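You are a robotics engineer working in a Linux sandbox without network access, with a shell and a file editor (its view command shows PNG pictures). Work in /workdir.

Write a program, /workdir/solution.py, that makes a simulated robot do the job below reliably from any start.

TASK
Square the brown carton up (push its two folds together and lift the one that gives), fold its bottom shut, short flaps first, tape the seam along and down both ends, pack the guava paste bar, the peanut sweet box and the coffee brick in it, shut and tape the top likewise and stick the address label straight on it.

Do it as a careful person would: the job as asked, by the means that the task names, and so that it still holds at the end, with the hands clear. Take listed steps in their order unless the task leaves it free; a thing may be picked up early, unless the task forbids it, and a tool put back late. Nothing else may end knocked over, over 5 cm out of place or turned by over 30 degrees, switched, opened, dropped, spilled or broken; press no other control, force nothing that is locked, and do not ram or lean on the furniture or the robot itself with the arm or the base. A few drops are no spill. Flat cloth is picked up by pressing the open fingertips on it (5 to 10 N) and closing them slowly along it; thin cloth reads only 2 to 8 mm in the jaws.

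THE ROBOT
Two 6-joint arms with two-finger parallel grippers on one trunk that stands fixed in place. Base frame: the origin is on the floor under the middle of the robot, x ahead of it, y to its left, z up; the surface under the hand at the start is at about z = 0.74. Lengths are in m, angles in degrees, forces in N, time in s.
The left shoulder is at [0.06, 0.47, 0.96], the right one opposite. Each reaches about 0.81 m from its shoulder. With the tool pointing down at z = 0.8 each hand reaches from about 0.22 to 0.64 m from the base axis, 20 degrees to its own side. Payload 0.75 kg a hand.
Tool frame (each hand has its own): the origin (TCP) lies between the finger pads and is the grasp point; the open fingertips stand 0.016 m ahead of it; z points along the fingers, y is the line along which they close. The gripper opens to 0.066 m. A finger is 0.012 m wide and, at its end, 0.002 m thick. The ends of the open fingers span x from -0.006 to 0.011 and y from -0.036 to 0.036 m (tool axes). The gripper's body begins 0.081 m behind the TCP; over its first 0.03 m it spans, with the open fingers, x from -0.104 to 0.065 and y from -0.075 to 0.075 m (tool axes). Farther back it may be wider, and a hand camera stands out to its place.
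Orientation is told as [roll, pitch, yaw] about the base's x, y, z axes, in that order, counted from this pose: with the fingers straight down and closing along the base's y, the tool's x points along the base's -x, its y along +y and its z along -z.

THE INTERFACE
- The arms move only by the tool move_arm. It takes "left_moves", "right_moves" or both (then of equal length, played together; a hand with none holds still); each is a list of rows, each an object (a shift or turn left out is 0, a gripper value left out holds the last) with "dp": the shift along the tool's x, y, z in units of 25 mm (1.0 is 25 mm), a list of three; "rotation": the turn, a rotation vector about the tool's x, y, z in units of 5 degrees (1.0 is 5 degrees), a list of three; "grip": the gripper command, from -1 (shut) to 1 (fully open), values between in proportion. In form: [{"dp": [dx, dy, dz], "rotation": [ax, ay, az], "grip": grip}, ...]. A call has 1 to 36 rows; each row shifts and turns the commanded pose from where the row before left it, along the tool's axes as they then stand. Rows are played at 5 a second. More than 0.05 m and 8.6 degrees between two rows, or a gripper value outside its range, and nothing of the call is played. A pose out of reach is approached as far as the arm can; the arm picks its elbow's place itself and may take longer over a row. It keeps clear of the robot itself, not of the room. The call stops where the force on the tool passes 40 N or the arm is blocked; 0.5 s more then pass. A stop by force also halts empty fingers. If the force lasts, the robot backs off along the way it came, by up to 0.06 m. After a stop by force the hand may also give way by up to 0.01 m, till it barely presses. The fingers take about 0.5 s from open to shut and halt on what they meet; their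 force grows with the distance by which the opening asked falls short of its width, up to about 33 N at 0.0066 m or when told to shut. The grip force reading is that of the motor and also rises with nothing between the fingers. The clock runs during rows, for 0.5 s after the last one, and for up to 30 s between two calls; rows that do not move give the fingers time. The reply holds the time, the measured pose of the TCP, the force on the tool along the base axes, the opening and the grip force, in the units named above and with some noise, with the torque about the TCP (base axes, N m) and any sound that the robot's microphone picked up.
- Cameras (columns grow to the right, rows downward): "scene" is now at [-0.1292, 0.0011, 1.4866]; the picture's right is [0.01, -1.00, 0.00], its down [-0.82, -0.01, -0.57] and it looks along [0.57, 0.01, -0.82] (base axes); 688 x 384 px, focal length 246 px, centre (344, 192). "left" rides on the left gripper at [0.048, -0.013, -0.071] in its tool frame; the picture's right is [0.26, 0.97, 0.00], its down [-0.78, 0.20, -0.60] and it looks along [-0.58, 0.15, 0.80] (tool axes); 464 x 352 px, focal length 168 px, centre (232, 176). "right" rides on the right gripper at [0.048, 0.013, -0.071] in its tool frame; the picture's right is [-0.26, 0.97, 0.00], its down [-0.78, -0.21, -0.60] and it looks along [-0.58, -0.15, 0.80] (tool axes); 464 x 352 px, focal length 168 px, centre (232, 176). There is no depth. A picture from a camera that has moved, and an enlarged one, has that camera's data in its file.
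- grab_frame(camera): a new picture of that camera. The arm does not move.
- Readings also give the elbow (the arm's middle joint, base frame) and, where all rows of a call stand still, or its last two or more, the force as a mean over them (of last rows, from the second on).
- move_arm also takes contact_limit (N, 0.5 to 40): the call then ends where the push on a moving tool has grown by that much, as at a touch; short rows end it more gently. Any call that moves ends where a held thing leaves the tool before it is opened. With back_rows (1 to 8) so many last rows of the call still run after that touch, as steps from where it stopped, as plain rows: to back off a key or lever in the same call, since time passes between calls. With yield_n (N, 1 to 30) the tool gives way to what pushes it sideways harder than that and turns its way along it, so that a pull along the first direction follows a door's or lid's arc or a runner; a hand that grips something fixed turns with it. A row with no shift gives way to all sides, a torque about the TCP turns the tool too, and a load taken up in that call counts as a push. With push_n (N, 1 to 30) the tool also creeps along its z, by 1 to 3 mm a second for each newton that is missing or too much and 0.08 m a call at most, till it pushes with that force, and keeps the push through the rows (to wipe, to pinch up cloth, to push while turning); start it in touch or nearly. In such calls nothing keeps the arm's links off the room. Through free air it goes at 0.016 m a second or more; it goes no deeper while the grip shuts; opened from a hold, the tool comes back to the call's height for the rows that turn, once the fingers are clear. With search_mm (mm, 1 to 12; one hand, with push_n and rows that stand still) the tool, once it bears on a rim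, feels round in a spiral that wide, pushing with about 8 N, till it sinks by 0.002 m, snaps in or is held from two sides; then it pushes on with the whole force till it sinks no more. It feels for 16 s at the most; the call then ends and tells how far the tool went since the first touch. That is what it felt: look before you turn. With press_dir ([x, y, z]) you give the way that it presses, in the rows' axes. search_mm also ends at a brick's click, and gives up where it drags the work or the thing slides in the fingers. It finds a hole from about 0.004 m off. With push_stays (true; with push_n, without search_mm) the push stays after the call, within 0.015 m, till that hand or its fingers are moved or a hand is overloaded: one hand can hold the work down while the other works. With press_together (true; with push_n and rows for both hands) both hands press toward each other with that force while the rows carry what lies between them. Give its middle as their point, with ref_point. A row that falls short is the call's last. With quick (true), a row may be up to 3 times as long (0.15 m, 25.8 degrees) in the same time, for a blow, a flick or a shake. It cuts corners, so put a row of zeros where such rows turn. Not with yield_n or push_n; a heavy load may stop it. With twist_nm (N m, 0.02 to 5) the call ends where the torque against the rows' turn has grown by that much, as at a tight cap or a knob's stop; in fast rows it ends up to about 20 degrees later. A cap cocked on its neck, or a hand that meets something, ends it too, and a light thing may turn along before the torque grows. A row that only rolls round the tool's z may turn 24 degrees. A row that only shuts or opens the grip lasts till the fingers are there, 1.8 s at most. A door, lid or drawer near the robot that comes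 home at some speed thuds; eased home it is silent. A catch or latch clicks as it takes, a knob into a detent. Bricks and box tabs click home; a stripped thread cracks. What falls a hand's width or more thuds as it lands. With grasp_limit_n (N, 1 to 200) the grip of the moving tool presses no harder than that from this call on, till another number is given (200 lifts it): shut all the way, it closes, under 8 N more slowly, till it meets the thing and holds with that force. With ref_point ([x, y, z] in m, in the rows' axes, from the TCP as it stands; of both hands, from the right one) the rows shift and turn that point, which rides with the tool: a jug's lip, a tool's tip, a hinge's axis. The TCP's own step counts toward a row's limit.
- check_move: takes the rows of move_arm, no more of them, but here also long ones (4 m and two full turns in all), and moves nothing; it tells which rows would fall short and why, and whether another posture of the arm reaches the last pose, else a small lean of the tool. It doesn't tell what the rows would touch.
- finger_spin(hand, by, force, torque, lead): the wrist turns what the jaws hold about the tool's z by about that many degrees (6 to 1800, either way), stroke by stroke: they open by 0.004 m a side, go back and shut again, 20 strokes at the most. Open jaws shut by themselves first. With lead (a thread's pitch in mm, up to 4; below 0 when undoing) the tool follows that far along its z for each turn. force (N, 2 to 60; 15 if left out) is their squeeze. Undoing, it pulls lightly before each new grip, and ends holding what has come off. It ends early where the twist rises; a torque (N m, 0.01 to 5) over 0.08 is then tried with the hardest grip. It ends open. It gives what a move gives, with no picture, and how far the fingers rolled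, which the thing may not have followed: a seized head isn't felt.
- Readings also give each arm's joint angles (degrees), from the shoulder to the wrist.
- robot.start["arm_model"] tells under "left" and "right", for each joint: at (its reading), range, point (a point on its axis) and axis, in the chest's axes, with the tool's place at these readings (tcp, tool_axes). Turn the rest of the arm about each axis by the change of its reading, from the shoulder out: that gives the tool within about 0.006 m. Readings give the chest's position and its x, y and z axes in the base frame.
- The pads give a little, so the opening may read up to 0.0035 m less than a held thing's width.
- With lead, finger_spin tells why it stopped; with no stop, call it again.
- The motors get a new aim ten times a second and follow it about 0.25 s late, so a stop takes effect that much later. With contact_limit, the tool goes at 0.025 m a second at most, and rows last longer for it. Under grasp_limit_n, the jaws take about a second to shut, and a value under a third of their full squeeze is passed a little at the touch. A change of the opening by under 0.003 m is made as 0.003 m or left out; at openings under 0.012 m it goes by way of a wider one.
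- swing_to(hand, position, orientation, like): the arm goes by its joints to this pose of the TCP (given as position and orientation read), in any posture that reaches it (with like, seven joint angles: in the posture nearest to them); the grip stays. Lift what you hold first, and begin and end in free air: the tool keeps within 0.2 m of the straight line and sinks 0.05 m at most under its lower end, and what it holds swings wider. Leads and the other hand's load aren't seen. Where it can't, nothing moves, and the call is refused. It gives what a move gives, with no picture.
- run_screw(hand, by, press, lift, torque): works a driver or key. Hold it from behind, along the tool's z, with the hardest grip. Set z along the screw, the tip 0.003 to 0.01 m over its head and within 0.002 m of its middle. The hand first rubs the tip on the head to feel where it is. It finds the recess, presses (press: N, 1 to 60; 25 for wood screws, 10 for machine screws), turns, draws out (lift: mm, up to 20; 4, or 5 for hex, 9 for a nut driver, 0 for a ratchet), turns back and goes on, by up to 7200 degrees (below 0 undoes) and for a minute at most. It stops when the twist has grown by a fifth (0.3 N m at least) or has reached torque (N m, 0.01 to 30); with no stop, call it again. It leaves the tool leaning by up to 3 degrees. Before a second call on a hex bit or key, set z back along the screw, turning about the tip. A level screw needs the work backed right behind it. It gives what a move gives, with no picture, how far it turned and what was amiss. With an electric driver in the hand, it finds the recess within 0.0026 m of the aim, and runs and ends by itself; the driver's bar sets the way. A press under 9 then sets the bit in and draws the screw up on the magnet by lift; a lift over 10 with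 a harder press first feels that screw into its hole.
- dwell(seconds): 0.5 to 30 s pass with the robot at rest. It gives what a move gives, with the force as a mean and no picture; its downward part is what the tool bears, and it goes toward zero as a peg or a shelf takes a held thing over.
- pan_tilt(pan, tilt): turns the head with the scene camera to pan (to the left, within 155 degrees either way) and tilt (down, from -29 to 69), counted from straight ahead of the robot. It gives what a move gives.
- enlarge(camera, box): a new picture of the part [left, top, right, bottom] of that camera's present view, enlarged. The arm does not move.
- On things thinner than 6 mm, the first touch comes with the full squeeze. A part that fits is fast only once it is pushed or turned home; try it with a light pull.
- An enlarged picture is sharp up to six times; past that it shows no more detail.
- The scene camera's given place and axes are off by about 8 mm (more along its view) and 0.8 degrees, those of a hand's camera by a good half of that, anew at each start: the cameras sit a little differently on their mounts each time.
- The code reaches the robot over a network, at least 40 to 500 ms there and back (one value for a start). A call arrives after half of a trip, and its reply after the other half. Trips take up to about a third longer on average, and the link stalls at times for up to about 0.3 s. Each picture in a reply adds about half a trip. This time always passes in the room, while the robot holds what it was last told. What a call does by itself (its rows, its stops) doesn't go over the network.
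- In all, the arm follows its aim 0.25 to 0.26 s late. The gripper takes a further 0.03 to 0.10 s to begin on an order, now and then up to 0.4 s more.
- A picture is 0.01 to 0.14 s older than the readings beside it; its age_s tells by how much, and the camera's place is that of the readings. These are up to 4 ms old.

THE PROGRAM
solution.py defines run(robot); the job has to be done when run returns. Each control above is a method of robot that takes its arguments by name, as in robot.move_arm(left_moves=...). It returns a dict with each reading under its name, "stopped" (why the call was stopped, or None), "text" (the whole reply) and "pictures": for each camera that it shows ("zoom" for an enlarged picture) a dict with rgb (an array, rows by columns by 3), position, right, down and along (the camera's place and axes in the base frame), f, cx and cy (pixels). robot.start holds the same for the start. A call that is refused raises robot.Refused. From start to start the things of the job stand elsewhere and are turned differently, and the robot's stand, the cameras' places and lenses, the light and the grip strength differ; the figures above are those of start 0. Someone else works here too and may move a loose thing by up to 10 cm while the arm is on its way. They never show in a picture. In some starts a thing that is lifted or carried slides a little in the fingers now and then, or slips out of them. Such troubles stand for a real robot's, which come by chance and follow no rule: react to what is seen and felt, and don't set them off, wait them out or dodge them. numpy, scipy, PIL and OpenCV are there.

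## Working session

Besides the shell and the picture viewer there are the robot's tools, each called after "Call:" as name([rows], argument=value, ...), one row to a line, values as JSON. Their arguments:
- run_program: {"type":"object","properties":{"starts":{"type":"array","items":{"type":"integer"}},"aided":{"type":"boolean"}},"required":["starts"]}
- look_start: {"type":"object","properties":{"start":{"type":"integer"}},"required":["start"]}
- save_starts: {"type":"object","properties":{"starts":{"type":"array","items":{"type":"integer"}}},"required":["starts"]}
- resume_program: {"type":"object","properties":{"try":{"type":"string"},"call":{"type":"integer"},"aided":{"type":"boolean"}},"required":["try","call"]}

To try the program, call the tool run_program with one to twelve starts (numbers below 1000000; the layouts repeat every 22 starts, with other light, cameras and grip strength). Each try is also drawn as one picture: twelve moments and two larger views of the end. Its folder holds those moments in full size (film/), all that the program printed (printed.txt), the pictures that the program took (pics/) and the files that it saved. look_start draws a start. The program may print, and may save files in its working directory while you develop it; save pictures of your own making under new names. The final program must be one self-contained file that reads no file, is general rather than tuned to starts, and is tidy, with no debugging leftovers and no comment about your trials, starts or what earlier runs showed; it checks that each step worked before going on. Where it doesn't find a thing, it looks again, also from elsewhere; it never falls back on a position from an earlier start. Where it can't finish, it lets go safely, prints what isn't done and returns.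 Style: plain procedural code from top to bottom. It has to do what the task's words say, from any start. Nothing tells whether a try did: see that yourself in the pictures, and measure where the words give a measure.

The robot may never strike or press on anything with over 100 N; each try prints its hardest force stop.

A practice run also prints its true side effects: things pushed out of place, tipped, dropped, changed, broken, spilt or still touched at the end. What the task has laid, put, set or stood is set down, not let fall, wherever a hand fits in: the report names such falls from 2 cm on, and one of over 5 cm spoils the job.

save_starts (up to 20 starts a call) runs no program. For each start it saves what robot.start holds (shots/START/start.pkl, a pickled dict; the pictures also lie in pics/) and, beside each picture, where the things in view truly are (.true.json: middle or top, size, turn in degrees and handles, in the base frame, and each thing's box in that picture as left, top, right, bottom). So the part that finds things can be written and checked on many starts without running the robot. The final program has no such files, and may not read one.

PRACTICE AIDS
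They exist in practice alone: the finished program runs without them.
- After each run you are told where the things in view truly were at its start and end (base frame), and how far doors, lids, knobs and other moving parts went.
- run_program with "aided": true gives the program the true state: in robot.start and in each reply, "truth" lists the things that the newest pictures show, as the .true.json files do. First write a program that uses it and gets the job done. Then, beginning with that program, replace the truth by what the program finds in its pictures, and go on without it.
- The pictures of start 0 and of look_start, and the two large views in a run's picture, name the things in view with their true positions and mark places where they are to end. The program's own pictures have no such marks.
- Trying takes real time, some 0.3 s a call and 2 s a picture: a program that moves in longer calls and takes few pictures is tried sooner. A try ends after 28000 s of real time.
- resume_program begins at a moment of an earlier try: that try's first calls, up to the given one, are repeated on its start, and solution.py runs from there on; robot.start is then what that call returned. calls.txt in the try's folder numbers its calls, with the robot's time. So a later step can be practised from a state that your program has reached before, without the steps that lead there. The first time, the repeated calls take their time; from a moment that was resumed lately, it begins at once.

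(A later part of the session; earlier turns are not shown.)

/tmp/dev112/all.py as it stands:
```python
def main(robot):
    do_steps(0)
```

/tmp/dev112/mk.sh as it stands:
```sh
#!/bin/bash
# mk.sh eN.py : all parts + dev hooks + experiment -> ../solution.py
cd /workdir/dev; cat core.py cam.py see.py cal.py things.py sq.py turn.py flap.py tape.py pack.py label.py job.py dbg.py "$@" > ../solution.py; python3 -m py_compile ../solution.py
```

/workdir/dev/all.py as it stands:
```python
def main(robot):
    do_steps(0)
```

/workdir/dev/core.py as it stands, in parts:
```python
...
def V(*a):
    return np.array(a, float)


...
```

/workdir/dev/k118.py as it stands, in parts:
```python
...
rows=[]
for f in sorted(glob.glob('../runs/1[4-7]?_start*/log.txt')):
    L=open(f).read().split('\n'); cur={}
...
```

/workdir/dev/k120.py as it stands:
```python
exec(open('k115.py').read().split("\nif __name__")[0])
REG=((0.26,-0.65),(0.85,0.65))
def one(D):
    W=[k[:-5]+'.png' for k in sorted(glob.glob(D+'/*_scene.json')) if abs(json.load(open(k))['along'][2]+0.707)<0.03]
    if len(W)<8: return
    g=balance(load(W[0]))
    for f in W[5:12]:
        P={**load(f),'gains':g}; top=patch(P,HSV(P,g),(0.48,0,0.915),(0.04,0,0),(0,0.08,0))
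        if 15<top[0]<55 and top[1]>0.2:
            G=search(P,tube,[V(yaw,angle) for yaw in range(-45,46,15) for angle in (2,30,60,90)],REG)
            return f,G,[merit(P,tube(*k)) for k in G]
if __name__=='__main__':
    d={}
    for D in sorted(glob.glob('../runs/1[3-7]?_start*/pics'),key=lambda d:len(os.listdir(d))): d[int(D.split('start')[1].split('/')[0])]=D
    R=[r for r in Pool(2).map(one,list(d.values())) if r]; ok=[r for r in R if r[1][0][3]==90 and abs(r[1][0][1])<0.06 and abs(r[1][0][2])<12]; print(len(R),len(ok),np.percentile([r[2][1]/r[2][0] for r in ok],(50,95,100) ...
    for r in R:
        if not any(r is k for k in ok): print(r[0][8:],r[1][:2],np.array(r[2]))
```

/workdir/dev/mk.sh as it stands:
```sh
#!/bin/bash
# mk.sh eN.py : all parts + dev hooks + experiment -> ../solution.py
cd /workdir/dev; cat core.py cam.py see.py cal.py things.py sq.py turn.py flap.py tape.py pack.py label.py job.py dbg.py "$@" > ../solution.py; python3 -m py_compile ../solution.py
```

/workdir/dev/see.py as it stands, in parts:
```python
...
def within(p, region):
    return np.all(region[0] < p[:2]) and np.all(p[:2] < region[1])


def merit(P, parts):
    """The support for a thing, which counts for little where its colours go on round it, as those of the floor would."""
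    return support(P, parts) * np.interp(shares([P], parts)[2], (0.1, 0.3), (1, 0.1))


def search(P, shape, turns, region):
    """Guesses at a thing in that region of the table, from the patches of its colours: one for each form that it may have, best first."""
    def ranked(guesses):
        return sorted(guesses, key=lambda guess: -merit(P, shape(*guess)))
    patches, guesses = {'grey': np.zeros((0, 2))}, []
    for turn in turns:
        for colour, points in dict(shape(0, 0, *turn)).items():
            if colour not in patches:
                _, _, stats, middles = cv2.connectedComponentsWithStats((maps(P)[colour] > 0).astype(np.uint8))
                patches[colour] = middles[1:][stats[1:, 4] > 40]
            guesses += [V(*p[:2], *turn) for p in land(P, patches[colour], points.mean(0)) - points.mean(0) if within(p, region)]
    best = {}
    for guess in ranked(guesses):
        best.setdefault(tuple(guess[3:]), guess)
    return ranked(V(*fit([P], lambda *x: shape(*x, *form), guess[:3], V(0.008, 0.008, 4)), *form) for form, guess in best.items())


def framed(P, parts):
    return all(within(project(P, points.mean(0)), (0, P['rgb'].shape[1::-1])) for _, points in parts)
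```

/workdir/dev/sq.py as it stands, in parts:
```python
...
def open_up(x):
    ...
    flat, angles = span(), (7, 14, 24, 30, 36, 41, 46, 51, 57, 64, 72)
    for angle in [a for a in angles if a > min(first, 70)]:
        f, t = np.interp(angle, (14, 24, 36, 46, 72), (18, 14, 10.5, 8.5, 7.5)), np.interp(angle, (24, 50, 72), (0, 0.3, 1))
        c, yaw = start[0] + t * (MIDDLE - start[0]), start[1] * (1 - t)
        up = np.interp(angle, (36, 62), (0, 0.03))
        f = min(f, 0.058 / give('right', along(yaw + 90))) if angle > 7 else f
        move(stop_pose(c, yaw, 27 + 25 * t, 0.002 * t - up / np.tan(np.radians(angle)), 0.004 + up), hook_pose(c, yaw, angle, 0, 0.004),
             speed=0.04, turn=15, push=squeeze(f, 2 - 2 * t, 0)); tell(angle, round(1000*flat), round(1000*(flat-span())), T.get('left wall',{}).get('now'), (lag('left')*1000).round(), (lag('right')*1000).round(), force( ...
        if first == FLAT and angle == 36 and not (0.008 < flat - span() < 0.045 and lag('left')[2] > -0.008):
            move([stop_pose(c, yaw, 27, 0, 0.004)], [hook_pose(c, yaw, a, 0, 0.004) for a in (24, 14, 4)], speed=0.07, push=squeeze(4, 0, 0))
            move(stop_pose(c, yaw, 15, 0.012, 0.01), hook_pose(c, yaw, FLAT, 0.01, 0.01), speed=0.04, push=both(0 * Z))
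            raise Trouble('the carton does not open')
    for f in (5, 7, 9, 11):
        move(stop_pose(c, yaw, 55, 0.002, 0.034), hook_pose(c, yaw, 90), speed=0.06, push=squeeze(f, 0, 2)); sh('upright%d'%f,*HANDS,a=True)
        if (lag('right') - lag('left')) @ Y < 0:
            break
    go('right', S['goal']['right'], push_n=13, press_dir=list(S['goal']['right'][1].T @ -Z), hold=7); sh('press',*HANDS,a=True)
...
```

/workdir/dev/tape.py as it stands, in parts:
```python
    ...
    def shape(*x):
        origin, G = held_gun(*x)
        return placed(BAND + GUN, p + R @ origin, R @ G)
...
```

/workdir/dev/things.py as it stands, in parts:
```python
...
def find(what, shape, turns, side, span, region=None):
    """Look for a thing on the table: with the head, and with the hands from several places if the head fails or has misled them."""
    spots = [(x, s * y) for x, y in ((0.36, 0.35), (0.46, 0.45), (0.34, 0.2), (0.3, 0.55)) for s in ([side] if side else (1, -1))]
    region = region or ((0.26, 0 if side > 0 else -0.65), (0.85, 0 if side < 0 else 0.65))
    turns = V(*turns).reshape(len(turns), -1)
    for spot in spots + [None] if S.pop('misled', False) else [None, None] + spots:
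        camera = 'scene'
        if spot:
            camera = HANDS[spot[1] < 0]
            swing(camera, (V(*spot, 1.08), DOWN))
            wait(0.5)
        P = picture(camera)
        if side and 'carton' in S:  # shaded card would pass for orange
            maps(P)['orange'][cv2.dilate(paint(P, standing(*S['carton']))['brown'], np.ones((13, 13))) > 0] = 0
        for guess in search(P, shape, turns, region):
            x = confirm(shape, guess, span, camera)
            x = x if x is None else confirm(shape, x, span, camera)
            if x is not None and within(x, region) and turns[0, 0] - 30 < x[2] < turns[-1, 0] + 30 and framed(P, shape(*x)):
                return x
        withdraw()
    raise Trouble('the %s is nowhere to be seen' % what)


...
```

```bash
cd /workdir/dev; grep -n "within(" core.py cam.py see.py cal.py things.py sq.py turn.py flap.py tape.py pack.py label.py job.py | cut -c1-170; python3 - <<'E'
s=open('see.py').read()
s=s.replace("""    return np.all(region[0] < p[:2]) and np.all(p[:2] < region[1])
""","""    return all(low < value < high for value, low, high in zip(p, *region))
""")
s=s.replace("""    def ranked(guesses):
        return sorted(guesses, key=lambda guess: -merit(P, shape(*guess)))
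""","""    def ranked(guesses):
        return sorted((guess for guess in guesses if within(guess, region)), key=lambda guess: -merit(P, shape(*guess)))
""").replace("points.mean(0)) - points.mean(0) if within(p, region)]","points.mean(0)) - points.mean(0)]").replace("(0, P['rgb'].shape[1::-1]))","((0, 0), P['rgb'].shape[1::-1]))")
s=s.replace('''"""Guesses at a thing in that region of the table, from the patches of its colours: one for each form that it may have, best first."""''','''"""Guesses at a thing's place and turn, from the patches of its colours: one for each form that it may have, the best first."""''')
open('see.py','w').write(s)
s=open('things.py').read()
s=s.replace("""    region = region or ((0.26, 0 if side > 0 else -0.65), (0.85, 0 if side < 0 else 0.65))
    turns = V(*turns).reshape(len(turns), -1)
""","""    turns = V(*turns).reshape(len(turns), -1)
    region = np.c_[region or ((0.26, 0 if side > 0 else -0.65), (0.85, 0 if side < 0 else 0.65)), turns[[0, -1], 0] + (-30, 30)]
""").replace(" and turns[0, 0] - 30 < x[2] < turns[-1, 0] + 30","")
open('things.py','w').write(s)
E
sed -n 88,125p see.py; sed -n 56,90p things.py; sed -i 's/^REG=.*/REG=((0.26,-0.65,-75),(0.85,0.65,75))/' k120.py; python3 k120.py | cut -c1-170
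```

```text
see.py:83:def within(p, region):
see.py:102:            guesses += [V(*p[:2], *turn) for p in land(P, patches[colour], points.mean(0)) - points.mean(0) if within(p, region)]
see.py:110:    return all(within(project(P, points.mean(0)), (0, P['rgb'].shape[1::-1])) for _, points in parts)
things.py:83:            if x is not None and within(x, region) and turns[0, 0] - 30 < x[2] < turns[-1, 0] + 30 and framed(P, shape(*x)):
    """The support for a thing, which counts for little where its colours go on round it, as those of the floor would."""
    return support(P, parts) * np.interp(shares([P], parts)[2], (0.1, 0.3), (1, 0.1))


def search(P, shape, turns, region):
    """Guesses at a thing's place and turn, from the patches of its colours: one for each form that it may have, the best first."""
    def ranked(guesses):
        return sorted((guess for guess in guesses if within(guess, region)), key=lambda guess: -merit(P, shape(*guess)))
    patches, guesses = {'grey': np.zeros((0, 2))}, []
    for turn in turns:
        for colour, points in dict(shape(0, 0, *turn)).items():
            if colour not in patches:
                _, _, stats, middles = cv2.connectedComponentsWithStats((maps(P)[colour] > 0).astype(np.uint8))
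                patches[colour] = middles[1:][stats[1:, 4] > 40]
            guesses += [V(*p[:2], *turn) for p in land(P, patches[colour], points.mean(0)) - points.mean(0)]
    best = {}
    for guess in ranked(guesses):
        best.setdefault(tuple(guess[3:]), guess)
    return ranked(V(*fit([P], lambda *x: shape(*x, *form), guess[:3], V(0.008, 0.008, 4)), *form) for form, guess in best.items())


def framed(P, parts):
    return all(within(project(P, points.mean(0)), ((0, 0), P['rgb'].shape[1::-1])) for _, points in parts)
def confirm(shape, guess, span, camera='scene', trust=0.0):
    """The figures of a thing that should be near the guess, from an enlarged picture; None if it isn't there."""
    colour, points = shape(*guess)[-1]
    P = close_up(points.mean(0), span, camera)
    x = fit([P], shape, guess, V(0.008, 0.008, 4, 8)[:len(guess)], trust)
    visible, coloured, spilt = shares([P], shape(*x)); seen(P, shape, guess, x, camera, visible, coloured, spilt, trust)
    least = {'brown': 0.86 if trust else 0.92, 'not blue': 0.9}.get(colour, 0.77)
    return x if visible > 0.4 and coloured > least and (spilt < 0.4 or colour == 'not blue') else None


def find(what, shape, turns, side, span, region=None):
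    """Look for a thing on the table: with the head, and with the hands from several places if the head fails or has misled them."""
    spots = [(x, s * y) for x, y in ((0.36, 0.35), (0.46, 0.45), (0.34, 0.2), (0.3, 0.55)) for s in ([side] if side else (1, -1))]
    turns = V(*turns).reshape(len(turns), -1)
    region = np.c_[region or ((0.26, 0 if side > 0 else -0.65), (0.85, 0 if side < 0 else 0.65)), turns[[0, -1], 0] + (-30, 30)]
    for spot in spots + [None] if S.pop('misled', False) else [None, None] + spots:
        camera = 'scene'
        if spot:
            camera = HANDS[spot[1] < 0]
            swing(camera, (V(*spot, 1.08), DOWN))
            wait(0.5)
        P = picture(camera)
        if side and 'carton' in S:  # shaded card would pass for orange
            maps(P)['orange'][cv2.dilate(paint(P, standing(*S['carton']))['brown'], np.ones((13, 13))) > 0] = 0
        for guess in search(P, shape, turns, region):
            x = confirm(shape, guess, span, camera)
            x = x if x is None else confirm(shape, x, span, camera)
            if x is not None and within(x, region) and framed(P, shape(*x)):
                return x
        withdraw()
    raise Trouble('the %s is nowhere to be seen' % what)


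def find_ware(name):
    return find(name, ware(name), range(0, 180, 15), 1, 0.4)
99 88 [0.8  0.83 0.84]
167_start6/pics/078_scene.png [array([ 0.47,  0.12, 10.63,  2.  ]), array([ 0.47,  0.12,  6.93, 30.  ])] [10142.    8437.49  3254.14  2234.34]
147_start2009/pics/060_scene.png [array([0.45, 0.09, 5.82, 2.  ]), array([ 0.45,  0.09,  2.06, 30.  ])] [10546.    8971.    5590.99  4641.77]
146_start2001/pics/060_scene.png [array([0.51, 0.06, 1.04, 2.  ]), array([ 0.49,  0.06, -4.96, 30.  ])] [9605.   8026.   5332.12 1634.35]
151_start3001/pics/082_scene.png [array([0.5 , 0.13, 4.19, 2.  ]), array([ 0.5 ,  0.12,  0.3 , 30.  ])] [5514.   4727.53 2909.45]
173_start6007/pics/082_scene.png [array([ 0.51,  0.07, -0.74,  2.  ]), array([ 0.51,  0.07, -8.41, 30.  ])] [4775. 3919. 2675.]
137_start51/pics/060_scene.png [array([0.46, 0.1 , 6.  , 2.  ]), array([ 0.46,  0.1 ,  0.78, 30.  ])] [8803.   7604.   6212.   4356.93]
173_start6012/pics/079_scene.png [array([ 0.45,  0.12, 11.08,  2.  ]), array([ 0.45,  0.11,  6.02, 30.  ])] [8330.   7125.   5486.48 2928.56]
138_start1011/pics/060_scene.png [array([0.52, 0.05, 0.42, 2.  ]), array([ 0.5 ,  0.05, -4.52, 30.  ])] [7501.   6322.   4287.41]
146_start2011/pics/060_scene.png [array([0.51, 0.09, 0.26, 2.  ]), array([ 0.5 ,  0.09, -2.71, 30.  ])] [5164.   4386.   2975.69 2587.7 ]
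145_start1013/pics/058_scene.png [array([ 0.51,  0.06, -0.07,  2.  ]), array([ 0.5 ,  0.06, -5.58, 30.  ])] [5625. 4676. 3261.]
177_start8032/pics/060_scene.png [array([0.35, 0.12, 8.97, 2.  ]), array([ 0.29,  0.12,  3.67, 30.  ])] [6687. 6301.]
```

```bash
cd /workdir/dev; sed -i "s#'../runs/1\[4-7\]?_start\*/log.txt')):#'../runs/1[1-7]?_start*/log.txt')):#" k118.py; sed -i 's/^good=.*/rows=[r for r in rows if 41 in r[1] and 46 in r[1] or r[2]]; good=[r for r in rows if not r[2] and 7 in r[1] and 72 in r[1]]; print(len(rows),len(good)); print([(r[0],r[1][36][0]) for r in good if r[1][36][0]<21])/' k118.py; python3 k118.py | cut -c1-200 | grep -v "^('" | tail -42
```

```text
107 87
[]
24 [ 6.    6.    8.   13.28 16.  ] [-1.381 -1.     1.     3.622  4.136]
30 [11.   12.   16.   22.28 23.  ] [-2.443   -2.       0.655    3.27076  4.     ]
36 [22. 22. 24. 37. 38.] [-4.083   -3.28     0.       3.14812  4.     ]
41 [30.   30.72 49.   54.   56.  ] [-4.      -2.56648  2.       8.014    9.052  ]
46 [47.   50.   63.   69.28 70.  ] [-2.385  -1.28    3.71   12.2338 13.    ]
51 [71. 73. 77. 81. 82.] [-1.881   -0.5176   4.      14.74872 16.     ]
57 [81.   82.72 86.   89.   90.  ] [-2.207  0.44   6.    16.28  18.   ]
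64 [85.   85.72 88.   92.   92.  ] [ 2.       3.4484   8.      19.10276 20.     ]
72 [ 86.    87.72  96.   103.28 104.  ] [ 2.       2.77824  9.      17.      17.916  ]
119_start10 [79, 88] the carton does not stay square | square:901
119_start10 [22, 31, 61, 75, 87, 95, 102, 116] 
125_start47 [0, 2, 7, 15, 23] (stopped in row 3 (right hand): the force on the tool
137_start45 [0, 2, 8, 13, 24, 32] (stopped in row 2 (right hand): the force on the too
137_start54 [0, 0, 2, 4, 6] the carton does not open | square:894 open_up:865
137_start57 [1, 2, 8, 16, 24, 42, 52] (stopped in row 2 (right hand): the force on the too
137_start60 [1, 2, 7, 12, 24] (stopped in row 3 (right hand): the force on the too
152_start1004 [1, 1, 3, 6, 35, 50, 65, 81, 98, 108, 113] the carton's corner is not between the fingers | square:893 open_up:870
164_start5011 [0, 2, 8, 13, 23] (stopped in row 3 (right hand): the force on the to
167_start0 [0, 2, 8, 14, 24, 51, 65, 78, 88, 90, 94] (stopped in row 4 (right hand): the force on the too
167_start0 [72, 88, 100, 115, 130, 144, 153] the carton's corner is not between the fingers | square:913 open_up:890
167_start0 [75, 81, 95, 109, 122, 138, 151, 159] the carton's corner is not between the fingers | square:913 open_up:890
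167_start0 [32, 41, 48, 78, 92, 103, 111, 113, 123] 
167_start3 [0, 2, 7, 16, 23] (stopped in row 3 (right hand): the force on the too
167_start6 [0] (stopped in row 1 (right hand): the arm was blocked
169_start10 [0, 0, 2, 8, 10, 30, 53, 74, 97, 110, 111] (stopped in row 1 (right hand): the arm was blocked 
171_start17 [0, 2, 8, 16, 23] (stopped in row 3 (right hand): the force on the to
177_start8009 [0, 2, 8, 17, 24, 40, 50, 77, 85, 87, 94] the carton does not stay square | square:944
177_start8032 [1, 1, 3, 5, 8, 15, 50, 72, 113, 136, 144] the carton does not stay square | square:944
177_start8032 [0, 1, 6, 12, 32, 42] (stopped in row 3 (right hand): the force on the to
```

```bash
cd /workdir/dev; sed -i 's/not (0.008 < flat - span() < 0.045/not (0.015 < flat - span() < 0.045/' sq.py
./mk.sh all.py
```

```text
(no output)
```

Call:
run_program(starts=[8009,8055,8033,8035,8043,8038,8015,8010,8044,8058])

```text
start 8009: the program ran to its end; ended at 730 s after 514 calls; force stops 0; side effects: yd sweets was dropped, not set down; peanut sweet box was let fall 5 cm into its place; picture: runs/178_start8009/film.png
truly, at the start (base frame, m): guava paste bar middle [0.355, 0.343, 0.759], turned 89.0 degrees; brown carton inside top [0.455, 0.06, 0.828], turned -90.0 degrees; peanut sweet box middle [0.623, 0.376, 0.759], turned -100.0 degrees; coffee brick middle [0.682, 0.245, 0.761], turned 6.0 degrees; address label middle [0.575, -0.48, 0.815], turned -90.0 degrees; brown carton back bottom flap middle [0.406, -0.11, 0.752], turned to 0.0 degrees (shut 90.0, open 0.0); brown carton front bottom flap middle [0.406, 0.06, 0.742], turned to 0.0 degrees (shut 90.0, open 0.0); brown carton back wall middle [0.5, -0.11, 0.752], turned to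 178.0 degrees (shut 90.0, open 0.0); brown carton left bottom flap middle [0.41, 0.095, 0.749], turned to 0.0 degrees (shut 90.0, open 0.0); brown carton left wall middle [0.5, 0.095, 0.749], turned to 2.0 degrees (shut 90.0, open 0.0); brown carton back top flap middle [0.594, -0.11, 0.752], turned to 0.0 degrees (shut 90.0, open 0.0); brown carton front top flap middle [0.594, 0.06, 0.742], turned to 0.0 degrees (shut 90.0, open 0.0); brown carton left top flap middle [0.59, 0.095, 0.749], turned to 0.0 degrees (shut 90.0, open 0.0); red tape gun middle [0.499, -0.326, 0.769], turned 2.0 degrees
truly, at the end (base frame, m): brown carton middle [0.507, -0.005, 0.792], turned -91.0 degrees; guava paste bar middle [0.429, -0.091, 0.766], turned -2.0 degrees; peanut sweet box middle [0.63, 0.448, 0.759], turned -77.0 degrees; coffee brick middle [0.682, 0.245, 0.761], turned 6.0 degrees; address label middle [0.575, -0.48, 0.815], turned -90.0 degrees; label feeder middle [0.601, -0.48, 0.777], turned -90.0 degrees; red tape gun middle [0.502, -0.329, 0.769], turned 1.0 degrees
truly, parts that move: brown carton back bottom flap turns from 90 (shut) to 0 (open) degrees: 0 at the start, -0.2 to 90.4 on the way, 90.2 at the end; brown carton front bottom flap turns from 90 (shut) to 0 (open) degrees: 0 at the start, -0.9 to 90.3 on the way, 90.1 at the end; brown carton back wall turns from 90 (shut) to 0 (open) degrees: 178 at the start, 45 to 178 on the way, 90.3 at the end; brown carton left bottom flap turns from 90 (shut) to 0 (open) degrees: 0 at the start, 0 to 141.5 on the way, 90 at the end; brown carton left wall turns from 90 (shut) to 0 (open) degrees: 2 at the start, 2 to 135 on the way, 89.7 at the end; brown carton back top flap turns from 90 (shut) to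 0 (open) degrees: 0 at the start, -2.9 to 2.4 on the way, -0.6 at the end; brown carton front top flap turns from 90 (shut) to 0 (open) degrees: 0 at the start, 0 to 4.2 on the way, 1 at the end; brown carton left top flap turns from 90 (shut) to 0 (open) degrees: 0 at the start, 0 to 0.7 on the way, 0.7 at the end
gains {'scene': array([0.9922, 1.0066, 1.0012])}
TROUBLE #366 550s a move was cut short (stopped in row 4 (left hand): the held thing left the tool) | pack:1624 pick:1565
TROUBLE #382 566s something was moved while the hand was on its way | pack:1624 pick:1555 stays:778
TROUBLE #429 626s the peanut sweet box has slid in the fingers | pack:1625 place:1591
TROUBLE #461 666s the peanut sweet box has slid in the fingers | pack:1625 place:1591
TROUBLE #478 684s a move was cut short (stopped in row 4 (left hand): the held thing left the tool) | pack:1624 pick:1565
ABORT step 8 Trouble('the peanut sweet box has slid in the fingers') pack:1625 place:1591

start 8055: the program ran to its end; ended at 946 s after 678 calls; force stops 1, the hardest at 40 N; side effects: none; picture: runs/178_start8055/film.png
truly, at the start (base frame, m): brown carton middle [0.436, 0.11, 0.742], turned -96.0 degrees; guava paste bar middle [0.385, 0.406, 0.759], turned 57.0 degrees; brown carton inside top [0.391, 0.114, 0.828], turned -96.0 degrees; peanut sweet box middle [0.532, 0.4, 0.759], turned -79.0 degrees; coffee brick middle [0.676, 0.302, 0.761], turned 1.0 degrees; address label middle [0.487, -0.466, 0.815], turned -85.0 degrees; brown carton back bottom flap middle [0.325, -0.05, 0.752], turned to 0.0 degrees (shut 90.0, open 0.0); brown carton back wall middle [0.418, -0.059, 0.752], turned to 178.0 degrees (shut 90.0, open 0.0); brown carton front bottom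 flap middle [0.342, 0.119, 0.742], turned to 0.0 degrees (shut 90.0, open 0.0); brown carton left bottom flap middle [0.35, 0.154, 0.749], turned to 0.0 degrees (shut 90.0, open 0.0); brown carton back top flap middle [0.512, -0.069, 0.752], turned to 0.0 degrees (shut 90.0, open 0.0); brown carton left wall middle [0.439, 0.145, 0.749], turned to 2.0 degrees (shut 90.0, open 0.0); brown carton front top flap middle [0.529, 0.1, 0.742], turned to 0.0 degrees (shut 90.0, open 0.0); brown carton left top flap middle [0.529, 0.135, 0.749], turned to 0.0 degrees (shut 90.0, open 0.0); red tape gun middle [0.556, -0.304, 0.769], turned 4.0 degrees; leaflet middle [0.772, 0.034, 0.873], turned -92.0 degrees
truly, at the end (base frame, m): brown carton middle [0.477, 0.038, 0.792], turned -25.0 degrees; guava paste bar middle [0.523, -0.065, 0.766], turned -116.0 degrees; brown carton inside top [0.44, -0.04, 0.748], turned -25.0 degrees; peanut sweet box middle [0.37, 0.005, 0.766], turned 70.0 degrees; coffee brick middle [0.447, -0.031, 0.764], turned 64.0 degrees; address label middle [0.427, -0.079, 0.845], turned -115.0 degrees; label feeder middle [0.513, -0.464, 0.777], turned -85.0 degrees
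truly, parts that move: brown carton back bottom flap turns from 90 (shut) to 0 (open) degrees: 0 at the start, 0 to 90.3 on the way, 90 at the end; brown carton back wall turns from 90 (shut) to 0 (open) degrees: 178 at the start, 45 to 178 on the way, 89.5 at the end; brown carton front bottom flap turns from 90 (shut) to 0 (open) degrees: 0 at the start, 0 to 90.3 on the way, 90 at the end; brown carton left bottom flap turns from 90 (shut) to 0 (open) degrees: 0 at the start, 0 to 143.6 on the way, 89.7 at the end; brown carton back top flap turns from 90 (shut) to 0 (open) degrees: 0 at the start, -3.1 to 90.3 on the way, 90.1 at the end; brown carton left wall turns from 90 (shut) to 0 (open) degrees: 2 at the start, 2 to 135 on the way, 90.5 at the end; brown carton front top flap turns from 90 (shut) to 0 (open) degrees: 0 at the start, -0.7 to 90.3 on the way, 90.2 at the end; brown carton left top flap turns from 90 (shut) to 0 (open) degrees: 0 at the start, -0.2 to 128 on the way, 89.9 at the end
gains {'scene': array([0.9551, 0.9795, 1.0689])}
TROUBLE #68 80s a move was cut short (stopped in row 3 (right hand): the force on the tool passed its limit at 40 N (the readings are from after the stop)) | square:940 open_up:906
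ALL DONE 946s

start 8033: the program ran to its end; ended at 1017 s after 653 calls; force stops 1, the hardest at 40 N; side effects: none; picture: runs/178_start8033/film.png
truly, at the start (base frame, m): guava paste bar middle [0.385, 0.406, 0.759], turned 57.0 degrees; brown carton inside top [0.391, 0.114, 0.828], turned -96.0 degrees; peanut sweet box middle [0.532, 0.4, 0.759], turned -79.0 degrees; coffee brick middle [0.676, 0.302, 0.761], turned 1.0 degrees; address label middle [0.487, -0.466, 0.815], turned -85.0 degrees; brown carton back bottom flap middle [0.325, -0.05, 0.752], turned to 0.0 degrees (shut 90.0, open 0.0); brown carton back wall middle [0.418, -0.059, 0.752], turned to 178.0 degrees (shut 90.0, open 0.0); brown carton front bottom flap middle [0.342, 0.119, 0.742], turned to 0.0 degrees (shut 90.0, open 0.0); brown carton left bottom flap middle [0.35, 0.154, 0.749], turned to 0.0 degrees (shut 90.0, open 0.0); brown carton back top flap middle [0.512, -0.069, 0.752], turned to 0.0 degrees (shut 90.0, open 0.0); brown carton left wall middle [0.439, 0.145, 0.749], turned to 2.0 degrees (shut 90.0, open 0.0); brown carton front top flap middle [0.529, 0.1, 0.742], turned to 0.0 degrees (shut 90.0, open 0.0); brown carton left top flap middle [0.529, 0.135, 0.749], turned to 0.0 degrees (shut 90.0, open 0.0)
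truly, at the end (base frame, m): brown carton middle [0.467, 0.04, 0.792], turned -23.0 degrees; guava paste bar middle [0.517, -0.058, 0.766], turned -110.0 degrees; brown carton inside top [0.433, -0.04, 0.748], turned -23.0 degrees; peanut sweet box middle [0.36, 0.007, 0.766], turned 70.0 degrees; coffee brick middle [0.436, -0.024, 0.764], turned 67.0 degrees; address label middle [0.421, -0.08, 0.845], turned -112.0 degrees; label feeder middle [0.513, -0.464, 0.777], turned -85.0 degrees; red tape gun middle [0.558, -0.303, 0.769], turned 3.0 degrees
truly, parts that move: brown carton back bottom flap turns from 90 (shut) to 0 (open) degrees: 0 at the start, 0 to 90.4 on the way, 90 at the end; brown carton back wall turns from 90 (shut) to 0 (open) degrees: 178 at the start, 45 to 178 on the way, 90.2 at the end; brown carton front bottom flap turns from 90 (shut) to 0 (open) degrees: 0 at the start, -0.8 to 90.3 on the way, 90 at the end; brown carton left bottom flap turns from 90 (shut) to 0 (open) degrees: 0 at the start, 0 to 143.8 on the way, 89.7 at the end; brown carton back top flap turns from 90 (shut) to 0 (open) degrees: 0 at the start, -0.9 to 90.3 on the way, 90.1 at the end; brown carton left wall turns from 90 (shut) to 0 (open) degrees: 2 at the start, 2 to 135 on the way, 89.8 at the end; brown carton front top flap turns from 90 (shut) to 0 (open) degrees: 0 at the start, -1.5 to 90.3 on the way, 90.2 at the end; brown carton left top flap turns from 90 (shut) to 0 (open) degrees: 0 at the start, -0.5 to 128 on the way, 89.9 at the end
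gains {'scene': array([0.9246, 0.9957, 1.0863])}
TROUBLE #68 92s a move was cut short (stopped in row 3 (right hand): the force on the tool passed its limit at 40 N (the readings are from after the stop)) | square:940 open_up:906
ALL DONE 1016s

start 8035: the program ran to its end; ended at 1080 s after 662 calls; force stops 0; side effects: none; picture: runs/178_start8035/film.png
truly, at the start (base frame, m): brown carton middle [0.386, 0.149, 0.742], turned -90.0 degrees; guava paste bar middle [0.328, 0.419, 0.759], turned 126.0 degrees; brown carton inside top [0.342, 0.149, 0.828], turned -90.0 degrees; peanut sweet box middle [0.555, 0.333, 0.759], turned -58.0 degrees; coffee brick middle [0.679, 0.294, 0.761], turned -110.0 degrees; address label middle [0.41, -0.486, 0.815], turned -89.0 degrees; brown carton back wall middle [0.387, -0.021, 0.752], turned to 178.0 degrees (shut 90.0, open 0.0); brown carton back bottom flap middle [0.293, -0.021, 0.752], turned to 0.0 degrees (shut 90.0, open 0.0); brown carton back top flap middle [0.481, -0.02, 0.752], turned to 0.0 degrees (shut 90.0, open 0.0); brown carton front bottom flap middle [0.293, 0.148, 0.742], turned to 0.0 degrees (shut 90.0, open 0.0); brown carton left wall middle [0.386, 0.184, 0.749], turned to 2.0 degrees (shut 90.0, open 0.0); brown carton left bottom flap middle [0.296, 0.184, 0.749], turned to 0.0 degrees (shut 90.0, open 0.0); brown carton front top flap middle [0.48, 0.149, 0.742], turned to 0.0 degrees (shut 90.0, open 0.0); brown carton left top flap middle [0.476, 0.185, 0.749], turned to 0.0 degrees (shut 90.0, open 0.0); red tape gun middle [0.495, -0.309, 0.769], turned -5.0 degrees
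truly, at the end (base frame, m): brown carton middle [0.467, 0.037, 0.792], turned -24.0 degrees; guava paste bar middle [0.515, -0.06, 0.766], turned 65.0 degrees; brown carton inside top [0.432, -0.042, 0.748], turned -24.0 degrees; peanut sweet box middle [0.356, 0.003, 0.766], turned 66.0 degrees; coffee brick middle [0.439, -0.026, 0.764], turned -112.0 degrees; address label middle [0.42, -0.082, 0.845], turned -114.0 degrees; label feeder middle [0.436, -0.485, 0.777], turned -89.0 degrees; red tape gun middle [0.501, -0.308, 0.769], turned -6.0 degrees
truly, parts that move: brown carton back wall turns from 90 (shut) to 0 (open) degrees: 178 at the start, 45 to 178 on the way, 89.4 at the end; brown carton back bottom flap turns from 90 (shut) to 0 (open) degrees: 0 at the start, 0 to 90.3 on the way, 90 at the end; brown carton back top flap turns from 90 (shut) to 0 (open) degrees: 0 at the start, -1.2 to 90.3 on the way, 90.1 at the end; brown carton front bottom flap turns from 90 (shut) to 0 (open) degrees: 0 at the start, 0 to 90.3 on the way, 90 at the end; brown carton left wall turns from 90 (shut) to 0 (open) degrees: 2 at the start, 2 to 135 on the way, 90.6 at the end; brown carton left bottom flap turns from 90 (shut) to 0 (open) degrees: 0 at the start, 0 to 143.6 on the way, 89.7 at the end; brown carton front top flap turns from 90 (shut) to 0 (open) degrees: 0 at the start, -1.5 to 90.3 on the way, 90.2 at the end; brown carton left top flap turns from 90 (shut) to 0 (open) degrees: 0 at the start, 0 to 129.3 on the way, 89.9 at the end
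gains {'scene': array([0.9782, 0.9905, 1.0321])}
TROUBLE #318 536s the peanut sweet box is not between the fingers | pack:1624 pick:1562
ALL DONE 1078s

start 8043: the program ran to its end; ended at 1032 s after 668 calls; force stops 0; side effects: none; picture: runs/178_start8043/film.png
truly, at the start (base frame, m): guava paste bar middle [0.297, 0.402, 0.759], turned 87.0 degrees; brown carton inside top [0.405, 0.11, 0.828], turned -90.0 degrees; peanut sweet box middle [0.451, 0.366, 0.759], turned -149.0 degrees; coffee brick middle [0.603, 0.367, 0.761], turned -43.0 degrees; address label middle [0.525, -0.43, 0.815], turned -90.0 degrees; brown carton back bottom flap middle [0.356, -0.06, 0.752], turned to 0.0 degrees (shut 90.0, open 0.0); brown carton back wall middle [0.45, -0.06, 0.752], turned to 178.0 degrees (shut 90.0, open 0.0); brown carton front bottom flap middle [0.356, 0.11, 0.742], turned to 0.0 degrees (shut 90.0, open 0.0); brown carton back top flap middle [0.544, -0.06, 0.752], turned to 0.0 degrees (shut 90.0, open 0.0); brown carton left bottom flap middle [0.36, 0.145, 0.749], turned to 0.0 degrees (shut 90.0, open 0.0); brown carton left wall middle [0.45, 0.145, 0.749], turned to 2.0 degrees (shut 90.0, open 0.0); red tape gun middle [0.449, -0.276, 0.769], turned 2.0 degrees; brown carton front top flap middle [0.544, 0.11, 0.742], turned to 0.0 degrees (shut 90.0, open 0.0); brown carton left top flap middle [0.54, 0.145, 0.749], turned to 0.0 degrees (shut 90.0, open 0.0)
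truly, at the end (base frame, m): brown carton middle [0.465, 0.042, 0.792], turned -24.0 degrees; guava paste bar middle [0.51, -0.062, 0.766], turned 68.0 degrees; brown carton inside top [0.429, -0.037, 0.748], turned -24.0 degrees; peanut sweet box middle [0.357, 0.011, 0.766], turned 61.0 degrees; coffee brick middle [0.434, -0.025, 0.764], turned 66.0 degrees; address label middle [0.417, -0.069, 0.845], turned -113.0 degrees; label feeder middle [0.551, -0.43, 0.777], turned -90.0 degrees; red tape gun middle [0.449, -0.273, 0.769], turned 2.0 degrees
truly, parts that move: brown carton back bottom flap turns from 90 (shut) to 0 (open) degrees: 0 at the start, 0 to 90.4 on the way, 90 at the end; brown carton back wall turns from 90 (shut) to 0 (open) degrees: 178 at the start, 45 to 178 on the way, 90.3 at the end; brown carton front bottom flap turns from 90 (shut) to 0 (open) degrees: 0 at the start, -0.5 to 90.3 on the way, 90 at the end; brown carton back top flap turns from 90 (shut) to 0 (open) degrees: 0 at the start, -1.1 to 90.3 on the way, 89.8 at the end; brown carton left bottom flap turns from 90 (shut) to 0 (open) degrees: 0 at the start, 0 to 143.8 on the way, 89.7 at the end; brown carton left wall turns from 90 (shut) to 0 (open) degrees: 2 at the start, 2 to 135 on the way, 89.7 at the end; brown carton front top flap turns from 90 (shut) to 0 (open) degrees: 0 at the start, -1.4 to 90.3 on the way, 90.2 at the end; brown carton left top flap turns from 90 (shut) to 0 (open) degrees: 0 at the start, 0 to 128 on the way, 89.9 at the end
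gains {'scene': array([1.0234, 0.9885, 0.9885])}
ALL DONE 1031s

start 8038: the program ran to its end; ended at 1063 s after 637 calls; force stops 0; side effects: none; picture: runs/178_start8038/film.png
truly, at the start (base frame, m): guava paste bar middle [0.333, 0.36, 0.759], turned 71.0 degrees; brown carton inside top [0.431, 0.159, 0.828], turned -94.0 degrees; peanut sweet box middle [0.588, 0.356, 0.759], turned 13.0 degrees; coffee brick middle [0.45, 0.427, 0.761], turned -115.0 degrees; address label middle [0.508, -0.48, 0.815], turned -55.0 degrees; brown carton back bottom flap middle [0.369, -0.007, 0.752], turned to 0.0 degrees (shut 90.0, open 0.0); brown carton left bottom flap middle [0.388, 0.197, 0.749], turned to 0.0 degrees (shut 90.0, open 0.0); brown carton back wall middle [0.462, -0.014, 0.752], turned to 178.0 degrees (shut 90.0, open 0.0); brown carton left wall middle [0.478, 0.19, 0.749], turned to 2.0 degrees (shut 90.0, open 0.0); brown carton front bottom flap middle [0.382, 0.162, 0.742], turned to 0.0 degrees (shut 90.0, open 0.0); brown carton left top flap middle [0.567, 0.184, 0.749], turned to 0.0 degrees (shut 90.0, open 0.0); brown carton back top flap middle [0.556, -0.021, 0.752], turned to 0.0 degrees (shut 90.0, open 0.0); red tape gun middle [0.503, -0.261, 0.769], turned 1.0 degrees
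truly, at the end (base frame, m): brown carton middle [0.469, 0.041, 0.792], turned -23.0 degrees; guava paste bar middle [0.518, -0.057, 0.766], turned 68.0 degrees; brown carton inside top [0.435, -0.039, 0.748], turned -23.0 degrees; peanut sweet box middle [0.366, 0.004, 0.766], turned 64.0 degrees; coffee brick middle [0.443, -0.027, 0.764], turned 69.0 degrees; address label middle [0.426, -0.076, 0.845], turned -113.0 degrees; label feeder middle [0.529, -0.466, 0.777], turned -55.0 degrees; red tape gun middle [0.505, -0.26, 0.769], turned 1.0 degrees
truly, parts that move: brown carton back bottom flap turns from 90 (shut) to 0 (open) degrees: 0 at the start, 0 to 90.4 on the way, 90 at the end; brown carton left bottom flap turns from 90 (shut) to 0 (open) degrees: 0 at the start, 0 to 143.9 on the way, 89.7 at the end; brown carton back wall turns from 90 (shut) to 0 (open) degrees: 178 at the start, 45 to 178 on the way, 90.2 at the end; brown carton left wall turns from 90 (shut) to 0 (open) degrees: 2 at the start, 2 to 135 on the way, 89.8 at the end; brown carton front bottom flap turns from 90 (shut) to 0 (open) degrees: 0 at the start, 0 to 90.3 on the way, 90 at the end; brown carton left top flap turns from 90 (shut) to 0 (open) degrees: 0 at the start, 0 to 128.2 on the way, 89.9 at the end; brown carton back top flap turns from 90 (shut) to 0 (open) degrees: 0 at the start, -1.8 to 90.3 on the way, 90.1 at the end; brown carton front top flap turns from 90 (shut) to 0 (open) degrees: 0 at the start, -1.5 to 90.3 on the way, 90.2 at the end
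gains {'scene': array([1.0721, 1.0056, 0.9276])}
ALL DONE 1062s

start 8015: the program ran to its end; ended at 1211 s after 669 calls; force stops 0; side effects: none; picture: runs/178_start8015/film.png
truly, at the start (base frame, m): guava paste bar middle [0.316, 0.414, 0.759], turned 84.0 degrees; brown carton inside top [0.406, 0.09, 0.828], turned -83.0 degrees; peanut sweet box middle [0.42, 0.452, 0.759], turned 100.0 degrees; coffee brick middle [0.518, 0.393, 0.761], turned -95.0 degrees; address label middle [0.484, -0.43, 0.815], turned -83.0 degrees; brown carton back bottom flap middle [0.377, -0.085, 0.752], turned to 0.0 degrees (shut 90.0, open 0.0); brown carton front bottom flap middle [0.357, 0.084, 0.742], turned to 0.0 degrees (shut 90.0, open 0.0); brown carton left bottom flap middle [0.357, 0.119, 0.749], turned to 0.0 degrees (shut 90.0, open 0.0); brown carton back wall middle [0.47, -0.074, 0.752], turned to 178.0 degrees (shut 90.0, open 0.0); brown carton left wall middle [0.446, 0.13, 0.749], turned to 2.0 degrees (shut 90.0, open 0.0); brown carton back top flap middle [0.563, -0.063, 0.752], turned to 0.0 degrees (shut 90.0, open 0.0); brown carton front top flap middle [0.543, 0.106, 0.742], turned to 0.0 degrees (shut 90.0, open 0.0); brown carton left top flap middle [0.536, 0.14, 0.749], turned to 0.0 degrees (shut 90.0, open 0.0); red tape gun middle [0.496, -0.256, 0.769], turned -5.0 degrees; leaflet middle [0.742, 0.103, 0.873], turned -82.0 degrees
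truly, at the end (base frame, m): brown carton middle [0.472, 0.042, 0.792], turned -23.0 degrees; guava paste bar middle [0.529, -0.058, 0.766], turned 68.0 degrees; brown carton inside top [0.439, -0.038, 0.748], turned -23.0 degrees; peanut sweet box middle [0.366, 0.006, 0.766], turned 63.0 degrees; coffee brick middle [0.444, -0.023, 0.764], turned 69.0 degrees; address label middle [0.427, -0.075, 0.845], turned -112.0 degrees; label feeder middle [0.51, -0.427, 0.777], turned -83.0 degrees; red tape gun middle [0.501, -0.256, 0.769], turned -6.0 degrees
truly, parts that move: brown carton back bottom flap turns from 90 (shut) to 0 (open) degrees: 0 at the start, 0 to 90.4 on the way, 90 at the end; brown carton front bottom flap turns from 90 (shut) to 0 (open) degrees: 0 at the start, 0 to 90.3 on the way, 90 at the end; brown carton left bottom flap turns from 90 (shut) to 0 (open) degrees: 0 at the start, 0 to 143.3 on the way, 89.7 at the end; brown carton back wall turns from 90 (shut) to 0 (open) degrees: 178 at the start, 45 to 178 on the way, 90.1 at the end; brown carton left wall turns from 90 (shut) to 0 (open) degrees: 2 at the start, 2 to 135 on the way, 89.9 at the end; brown carton back top flap turns from 90 (shut) to 0 (open) degrees: 0 at the start, -1.9 to 90.3 on the way, 89.9 at the end; brown carton front top flap turns from 90 (shut) to 0 (open) degrees: 0 at the start, -1.5 to 90.3 on the way, 90.2 at the end; brown carton left top flap turns from 90 (shut) to 0 (open) degrees: 0 at the start, 0 to 128.1 on the way, 89.9 at the end
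gains {'scene': array([1.0763, 1.0059, 0.9236])}
TROUBLE #317 592s something was moved while the hand was on its way | pack:1624 pick:1555 stays:778
ALL DONE 1209s

start 8010: the program ran to its end; ended at 1141 s after 646 calls; force stops 0; side effects: none; picture: runs/178_start8010/film.png
truly, at the start (base frame, m): brown carton middle [0.357, 0.129, 0.742], turned -83.0 degrees; guava paste bar middle [0.324, 0.401, 0.759], turned 149.0 degrees; brown carton inside top [0.313, 0.124, 0.828], turned -83.0 degrees; peanut sweet box middle [0.45, 0.343, 0.759], turned -88.0 degrees; coffee brick middle [0.685, 0.3, 0.761], turned 19.0 degrees; address label middle [0.424, -0.438, 0.815], turned -117.0 degrees; brown carton back wall middle [0.378, -0.039, 0.752], turned to 178.0 degrees (shut 90.0, open 0.0); brown carton back bottom flap middle [0.285, -0.05, 0.752], turned to 0.0 degrees (shut 90.0, open 0.0); brown carton back top flap middle [0.471, -0.028, 0.752], turned to 0.0 degrees (shut 90.0, open 0.0); brown carton front bottom flap middle [0.264, 0.118, 0.742], turned to 0.0 degrees (shut 90.0, open 0.0); brown carton left wall middle [0.353, 0.164, 0.749], turned to 2.0 degrees (shut 90.0, open 0.0); red tape gun middle [0.434, -0.256, 0.769], turned -5.0 degrees; brown carton left bottom flap middle [0.264, 0.153, 0.749], turned to 0.0 degrees (shut 90.0, open 0.0); brown carton front top flap middle [0.451, 0.141, 0.742], turned to 0.0 degrees (shut 90.0, open 0.0); brown carton left top flap middle [0.442, 0.175, 0.749], turned to 0.0 degrees (shut 90.0, open 0.0); leaflet middle [0.74, -0.115, 0.873], turned -94.0 degrees
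truly, at the end (base frame, m): brown carton middle [0.472, 0.039, 0.792], turned -23.0 degrees; guava paste bar middle [0.529, -0.062, 0.766], turned -113.0 degrees; brown carton inside top [0.438, -0.04, 0.748], turned -23.0 degrees; peanut sweet box middle [0.373, 0.003, 0.766], turned -110.0 degrees; coffee brick middle [0.449, -0.027, 0.764], turned 68.0 degrees; address label middle [0.427, -0.075, 0.845], turned -113.0 degrees; label feeder middle [0.447, -0.449, 0.777], turned -117.0 degrees; red tape gun middle [0.437, -0.256, 0.769], turned -6.0 degrees
truly, parts that move: brown carton back wall turns from 90 (shut) to 0 (open) degrees: 178 at the start, 45 to 178 on the way, 90.3 at the end; brown carton back bottom flap turns from 90 (shut) to 0 (open) degrees: 0 at the start, 0 to 90.4 on the way, 90 at the end; brown carton back top flap turns from 90 (shut) to 0 (open) degrees: 0 at the start, -3.2 to 90.3 on the way, 90.1 at the end; brown carton front bottom flap turns from 90 (shut) to 0 (open) degrees: 0 at the start, -0.7 to 90.3 on the way, 90 at the end; brown carton left wall turns from 90 (shut) to 0 (open) degrees: 2 at the start, 2 to 135 on the way, 89.7 at the end; brown carton left bottom flap turns from 90 (shut) to 0 (open) degrees: 0 at the start, 0 to 141.8 on the way, 89.7 at the end; brown carton front top flap turns from 90 (shut) to 0 (open) degrees: 0 at the start, -1.5 to 90.3 on the way, 90.2 at the end; brown carton left top flap turns from 90 (shut) to 0 (open) degrees: 0 at the start, 0 to 128 on the way, 89.9 at the end
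gains {'scene': array([1.0282, 0.9782, 0.9942])}
ALL DONE 1139s

start 8044: the program ran to its end; ended at 1051 s after 619 calls; force stops 0; side effects: none; picture: runs/178_start8044/film.png
truly, at the start (base frame, m): brown carton middle [0.47, 0.082, 0.742], turned -97.0 degrees; guava paste bar middle [0.367, 0.407, 0.759], turned 110.0 degrees; brown carton inside top [0.426, 0.087, 0.828], turned -97.0 degrees; peanut sweet box middle [0.501, 0.428, 0.759], turned 81.0 degrees; coffee brick middle [0.641, 0.323, 0.761], turned -129.0 degrees; address label middle [0.456, -0.474, 0.815], turned -66.0 degrees; brown carton back bottom flap middle [0.357, -0.075, 0.752], turned to 0.0 degrees (shut 90.0, open 0.0); brown carton back wall middle [0.45, -0.087, 0.752], turned to 178.0 degrees (shut 90.0, open 0.0); brown carton left wall middle [0.475, 0.117, 0.749], turned to 2.0 degrees (shut 90.0, open 0.0); brown carton left bottom flap middle [0.385, 0.128, 0.749], turned to 0.0 degrees (shut 90.0, open 0.0); brown carton front bottom flap middle [0.377, 0.093, 0.742], turned to 0.0 degrees (shut 90.0, open 0.0); brown carton left top flap middle [0.564, 0.106, 0.749], turned to 0.0 degrees (shut 90.0, open 0.0); brown carton back top flap middle [0.543, -0.098, 0.752], turned to 0.0 degrees (shut 90.0, open 0.0); brown carton front top flap middle [0.564, 0.07, 0.742], turned to 0.0 degrees (shut 90.0, open 0.0); red tape gun middle [0.592, -0.272, 0.769], turned -6.0 degrees
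truly, at the end (base frame, m): brown carton middle [0.466, 0.043, 0.792], turned -22.0 degrees; guava paste bar middle [0.514, -0.059, 0.766], turned 66.0 degrees; brown carton inside top [0.433, -0.037, 0.748], turned -22.0 degrees; peanut sweet box middle [0.356, 0.003, 0.766], turned 72.0 degrees; coffee brick middle [0.444, -0.023, 0.764], turned -110.0 degrees; address label middle [0.421, -0.081, 0.845], turned -112.0 degrees; label feeder middle [0.48, -0.464, 0.777], turned -66.0 degrees
truly, parts that move: brown carton back bottom flap turns from 90 (shut) to 0 (open) degrees: 0 at the start, 0 to 90.3 on the way, 90 at the end; brown carton back wall turns from 90 (shut) to 0 (open) degrees: 178 at the start, 45 to 178 on the way, 90.2 at the end; brown carton left wall turns from 90 (shut) to 0 (open) degrees: 2 at the start, 2 to 135 on the way, 89.8 at the end; brown carton left bottom flap turns from 90 (shut) to 0 (open) degrees: 0 at the start, 0 to 140.8 on the way, 89.7 at the end; brown carton front bottom flap turns from 90 (shut) to 0 (open) degrees: 0 at the start, 0 to 90.3 on the way, 90 at the end; brown carton left top flap turns from 90 (shut) to 0 (open) degrees: 0 at the start, 0 to 128.1 on the way, 89.9 at the end; brown carton back top flap turns from 90 (shut) to 0 (open) degrees: 0 at the start, -3.8 to 90.3 on the way, 90.1 at the end; brown carton front top flap turns from 90 (shut) to 0 (open) degrees: 0 at the start, -1.5 to 90.3 on the way, 90.2 at the end
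gains {'scene': array([0.9728, 1.01  , 1.0178])}
ALL DONE 1049s

start 8058: the program ran to its end; ended at 949 s after 654 calls; force stops 0; side effects: none; picture: runs/178_start8058/film.png
truly, at the start (base frame, m): brown carton middle [0.461, 0.108, 0.742], turned -82.0 degrees; guava paste bar middle [0.322, 0.361, 0.759], turned 90.0 degrees; brown carton inside top [0.417, 0.102, 0.828], turned -82.0 degrees; peanut sweet box middle [0.41, 0.406, 0.759], turned 96.0 degrees; coffee brick middle [0.54, 0.374, 0.761], turned 62.0 degrees; address label middle [0.533, -0.461, 0.815], turned -83.0 degrees; brown carton left bottom flap middle [0.367, 0.13, 0.749], turned to 0.0 degrees (shut 90.0, open 0.0); brown carton left wall middle [0.456, 0.143, 0.749], turned to 2.0 degrees (shut 90.0, open 0.0); brown carton front bottom flap middle [0.368, 0.095, 0.742], turned to 0.0 degrees (shut 90.0, open 0.0); brown carton back bottom flap middle [0.392, -0.073, 0.752], turned to 0.0 degrees (shut 90.0, open 0.0); brown carton left top flap middle [0.545, 0.156, 0.749], turned to 0.0 degrees (shut 90.0, open 0.0); brown carton back wall middle [0.485, -0.06, 0.752], turned to 178.0 degrees (shut 90.0, open 0.0); brown carton front top flap middle [0.554, 0.122, 0.742], turned to 0.0 degrees (shut 90.0, open 0.0); brown carton back top flap middle [0.578, -0.047, 0.752], turned to 0.0 degrees (shut 90.0, open 0.0); red tape gun middle [0.485, -0.266, 0.769], turned -11.0 degrees
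truly, at the end (base frame, m): brown carton middle [0.466, 0.043, 0.792], turned -22.0 degrees; guava paste bar middle [0.517, -0.055, 0.766], turned 66.0 degrees; brown carton inside top [0.433, -0.037, 0.748], turned -22.0 degrees; peanut sweet box middle [0.361, 0.007, 0.766], turned 64.0 degrees; coffee brick middle [0.441, -0.024, 0.764], turned 69.0 degrees; address label middle [0.422, -0.075, 0.845], turned -113.0 degrees; label feeder middle [0.559, -0.458, 0.777], turned -83.0 degrees; red tape gun middle [0.488, -0.267, 0.769], turned -12.0 degrees
truly, parts that move: brown carton left bottom flap turns from 90 (shut) to 0 (open) degrees: 0 at the start, 0 to 143.5 on the way, 89.7 at the end; brown carton left wall turns from 90 (shut) to 0 (open) degrees: 2 at the start, 2 to 135 on the way, 90.1 at the end; brown carton front bottom flap turns from 90 (shut) to 0 (open) degrees: 0 at the start, -0.4 to 90.3 on the way, 90 at the end; brown carton back bottom flap turns from 90 (shut) to 0 (open) degrees: 0 at the start, 0 to 90.4 on the way, 90 at the end; brown carton left top flap turns from 90 (shut) to 0 (open) degrees: 0 at the start, 0 to 128 on the way, 89.9 at the end; brown carton back wall turns from 90 (shut) to 0 (open) degrees: 178 at the start, 45 to 178 on the way, 89.9 at the end; brown carton front top flap turns from 90 (shut) to 0 (open) degrees: 0 at the start, -1.5 to 90.3 on the way, 90.2 at the end; brown carton back top flap turns from 90 (shut) to 0 (open) degrees: 0 at the start, -1.4 to 90.3 on the way, 90 at the end
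gains {'scene': array([0.9751, 0.9946, 1.0311])}
ALL DONE 948s
```

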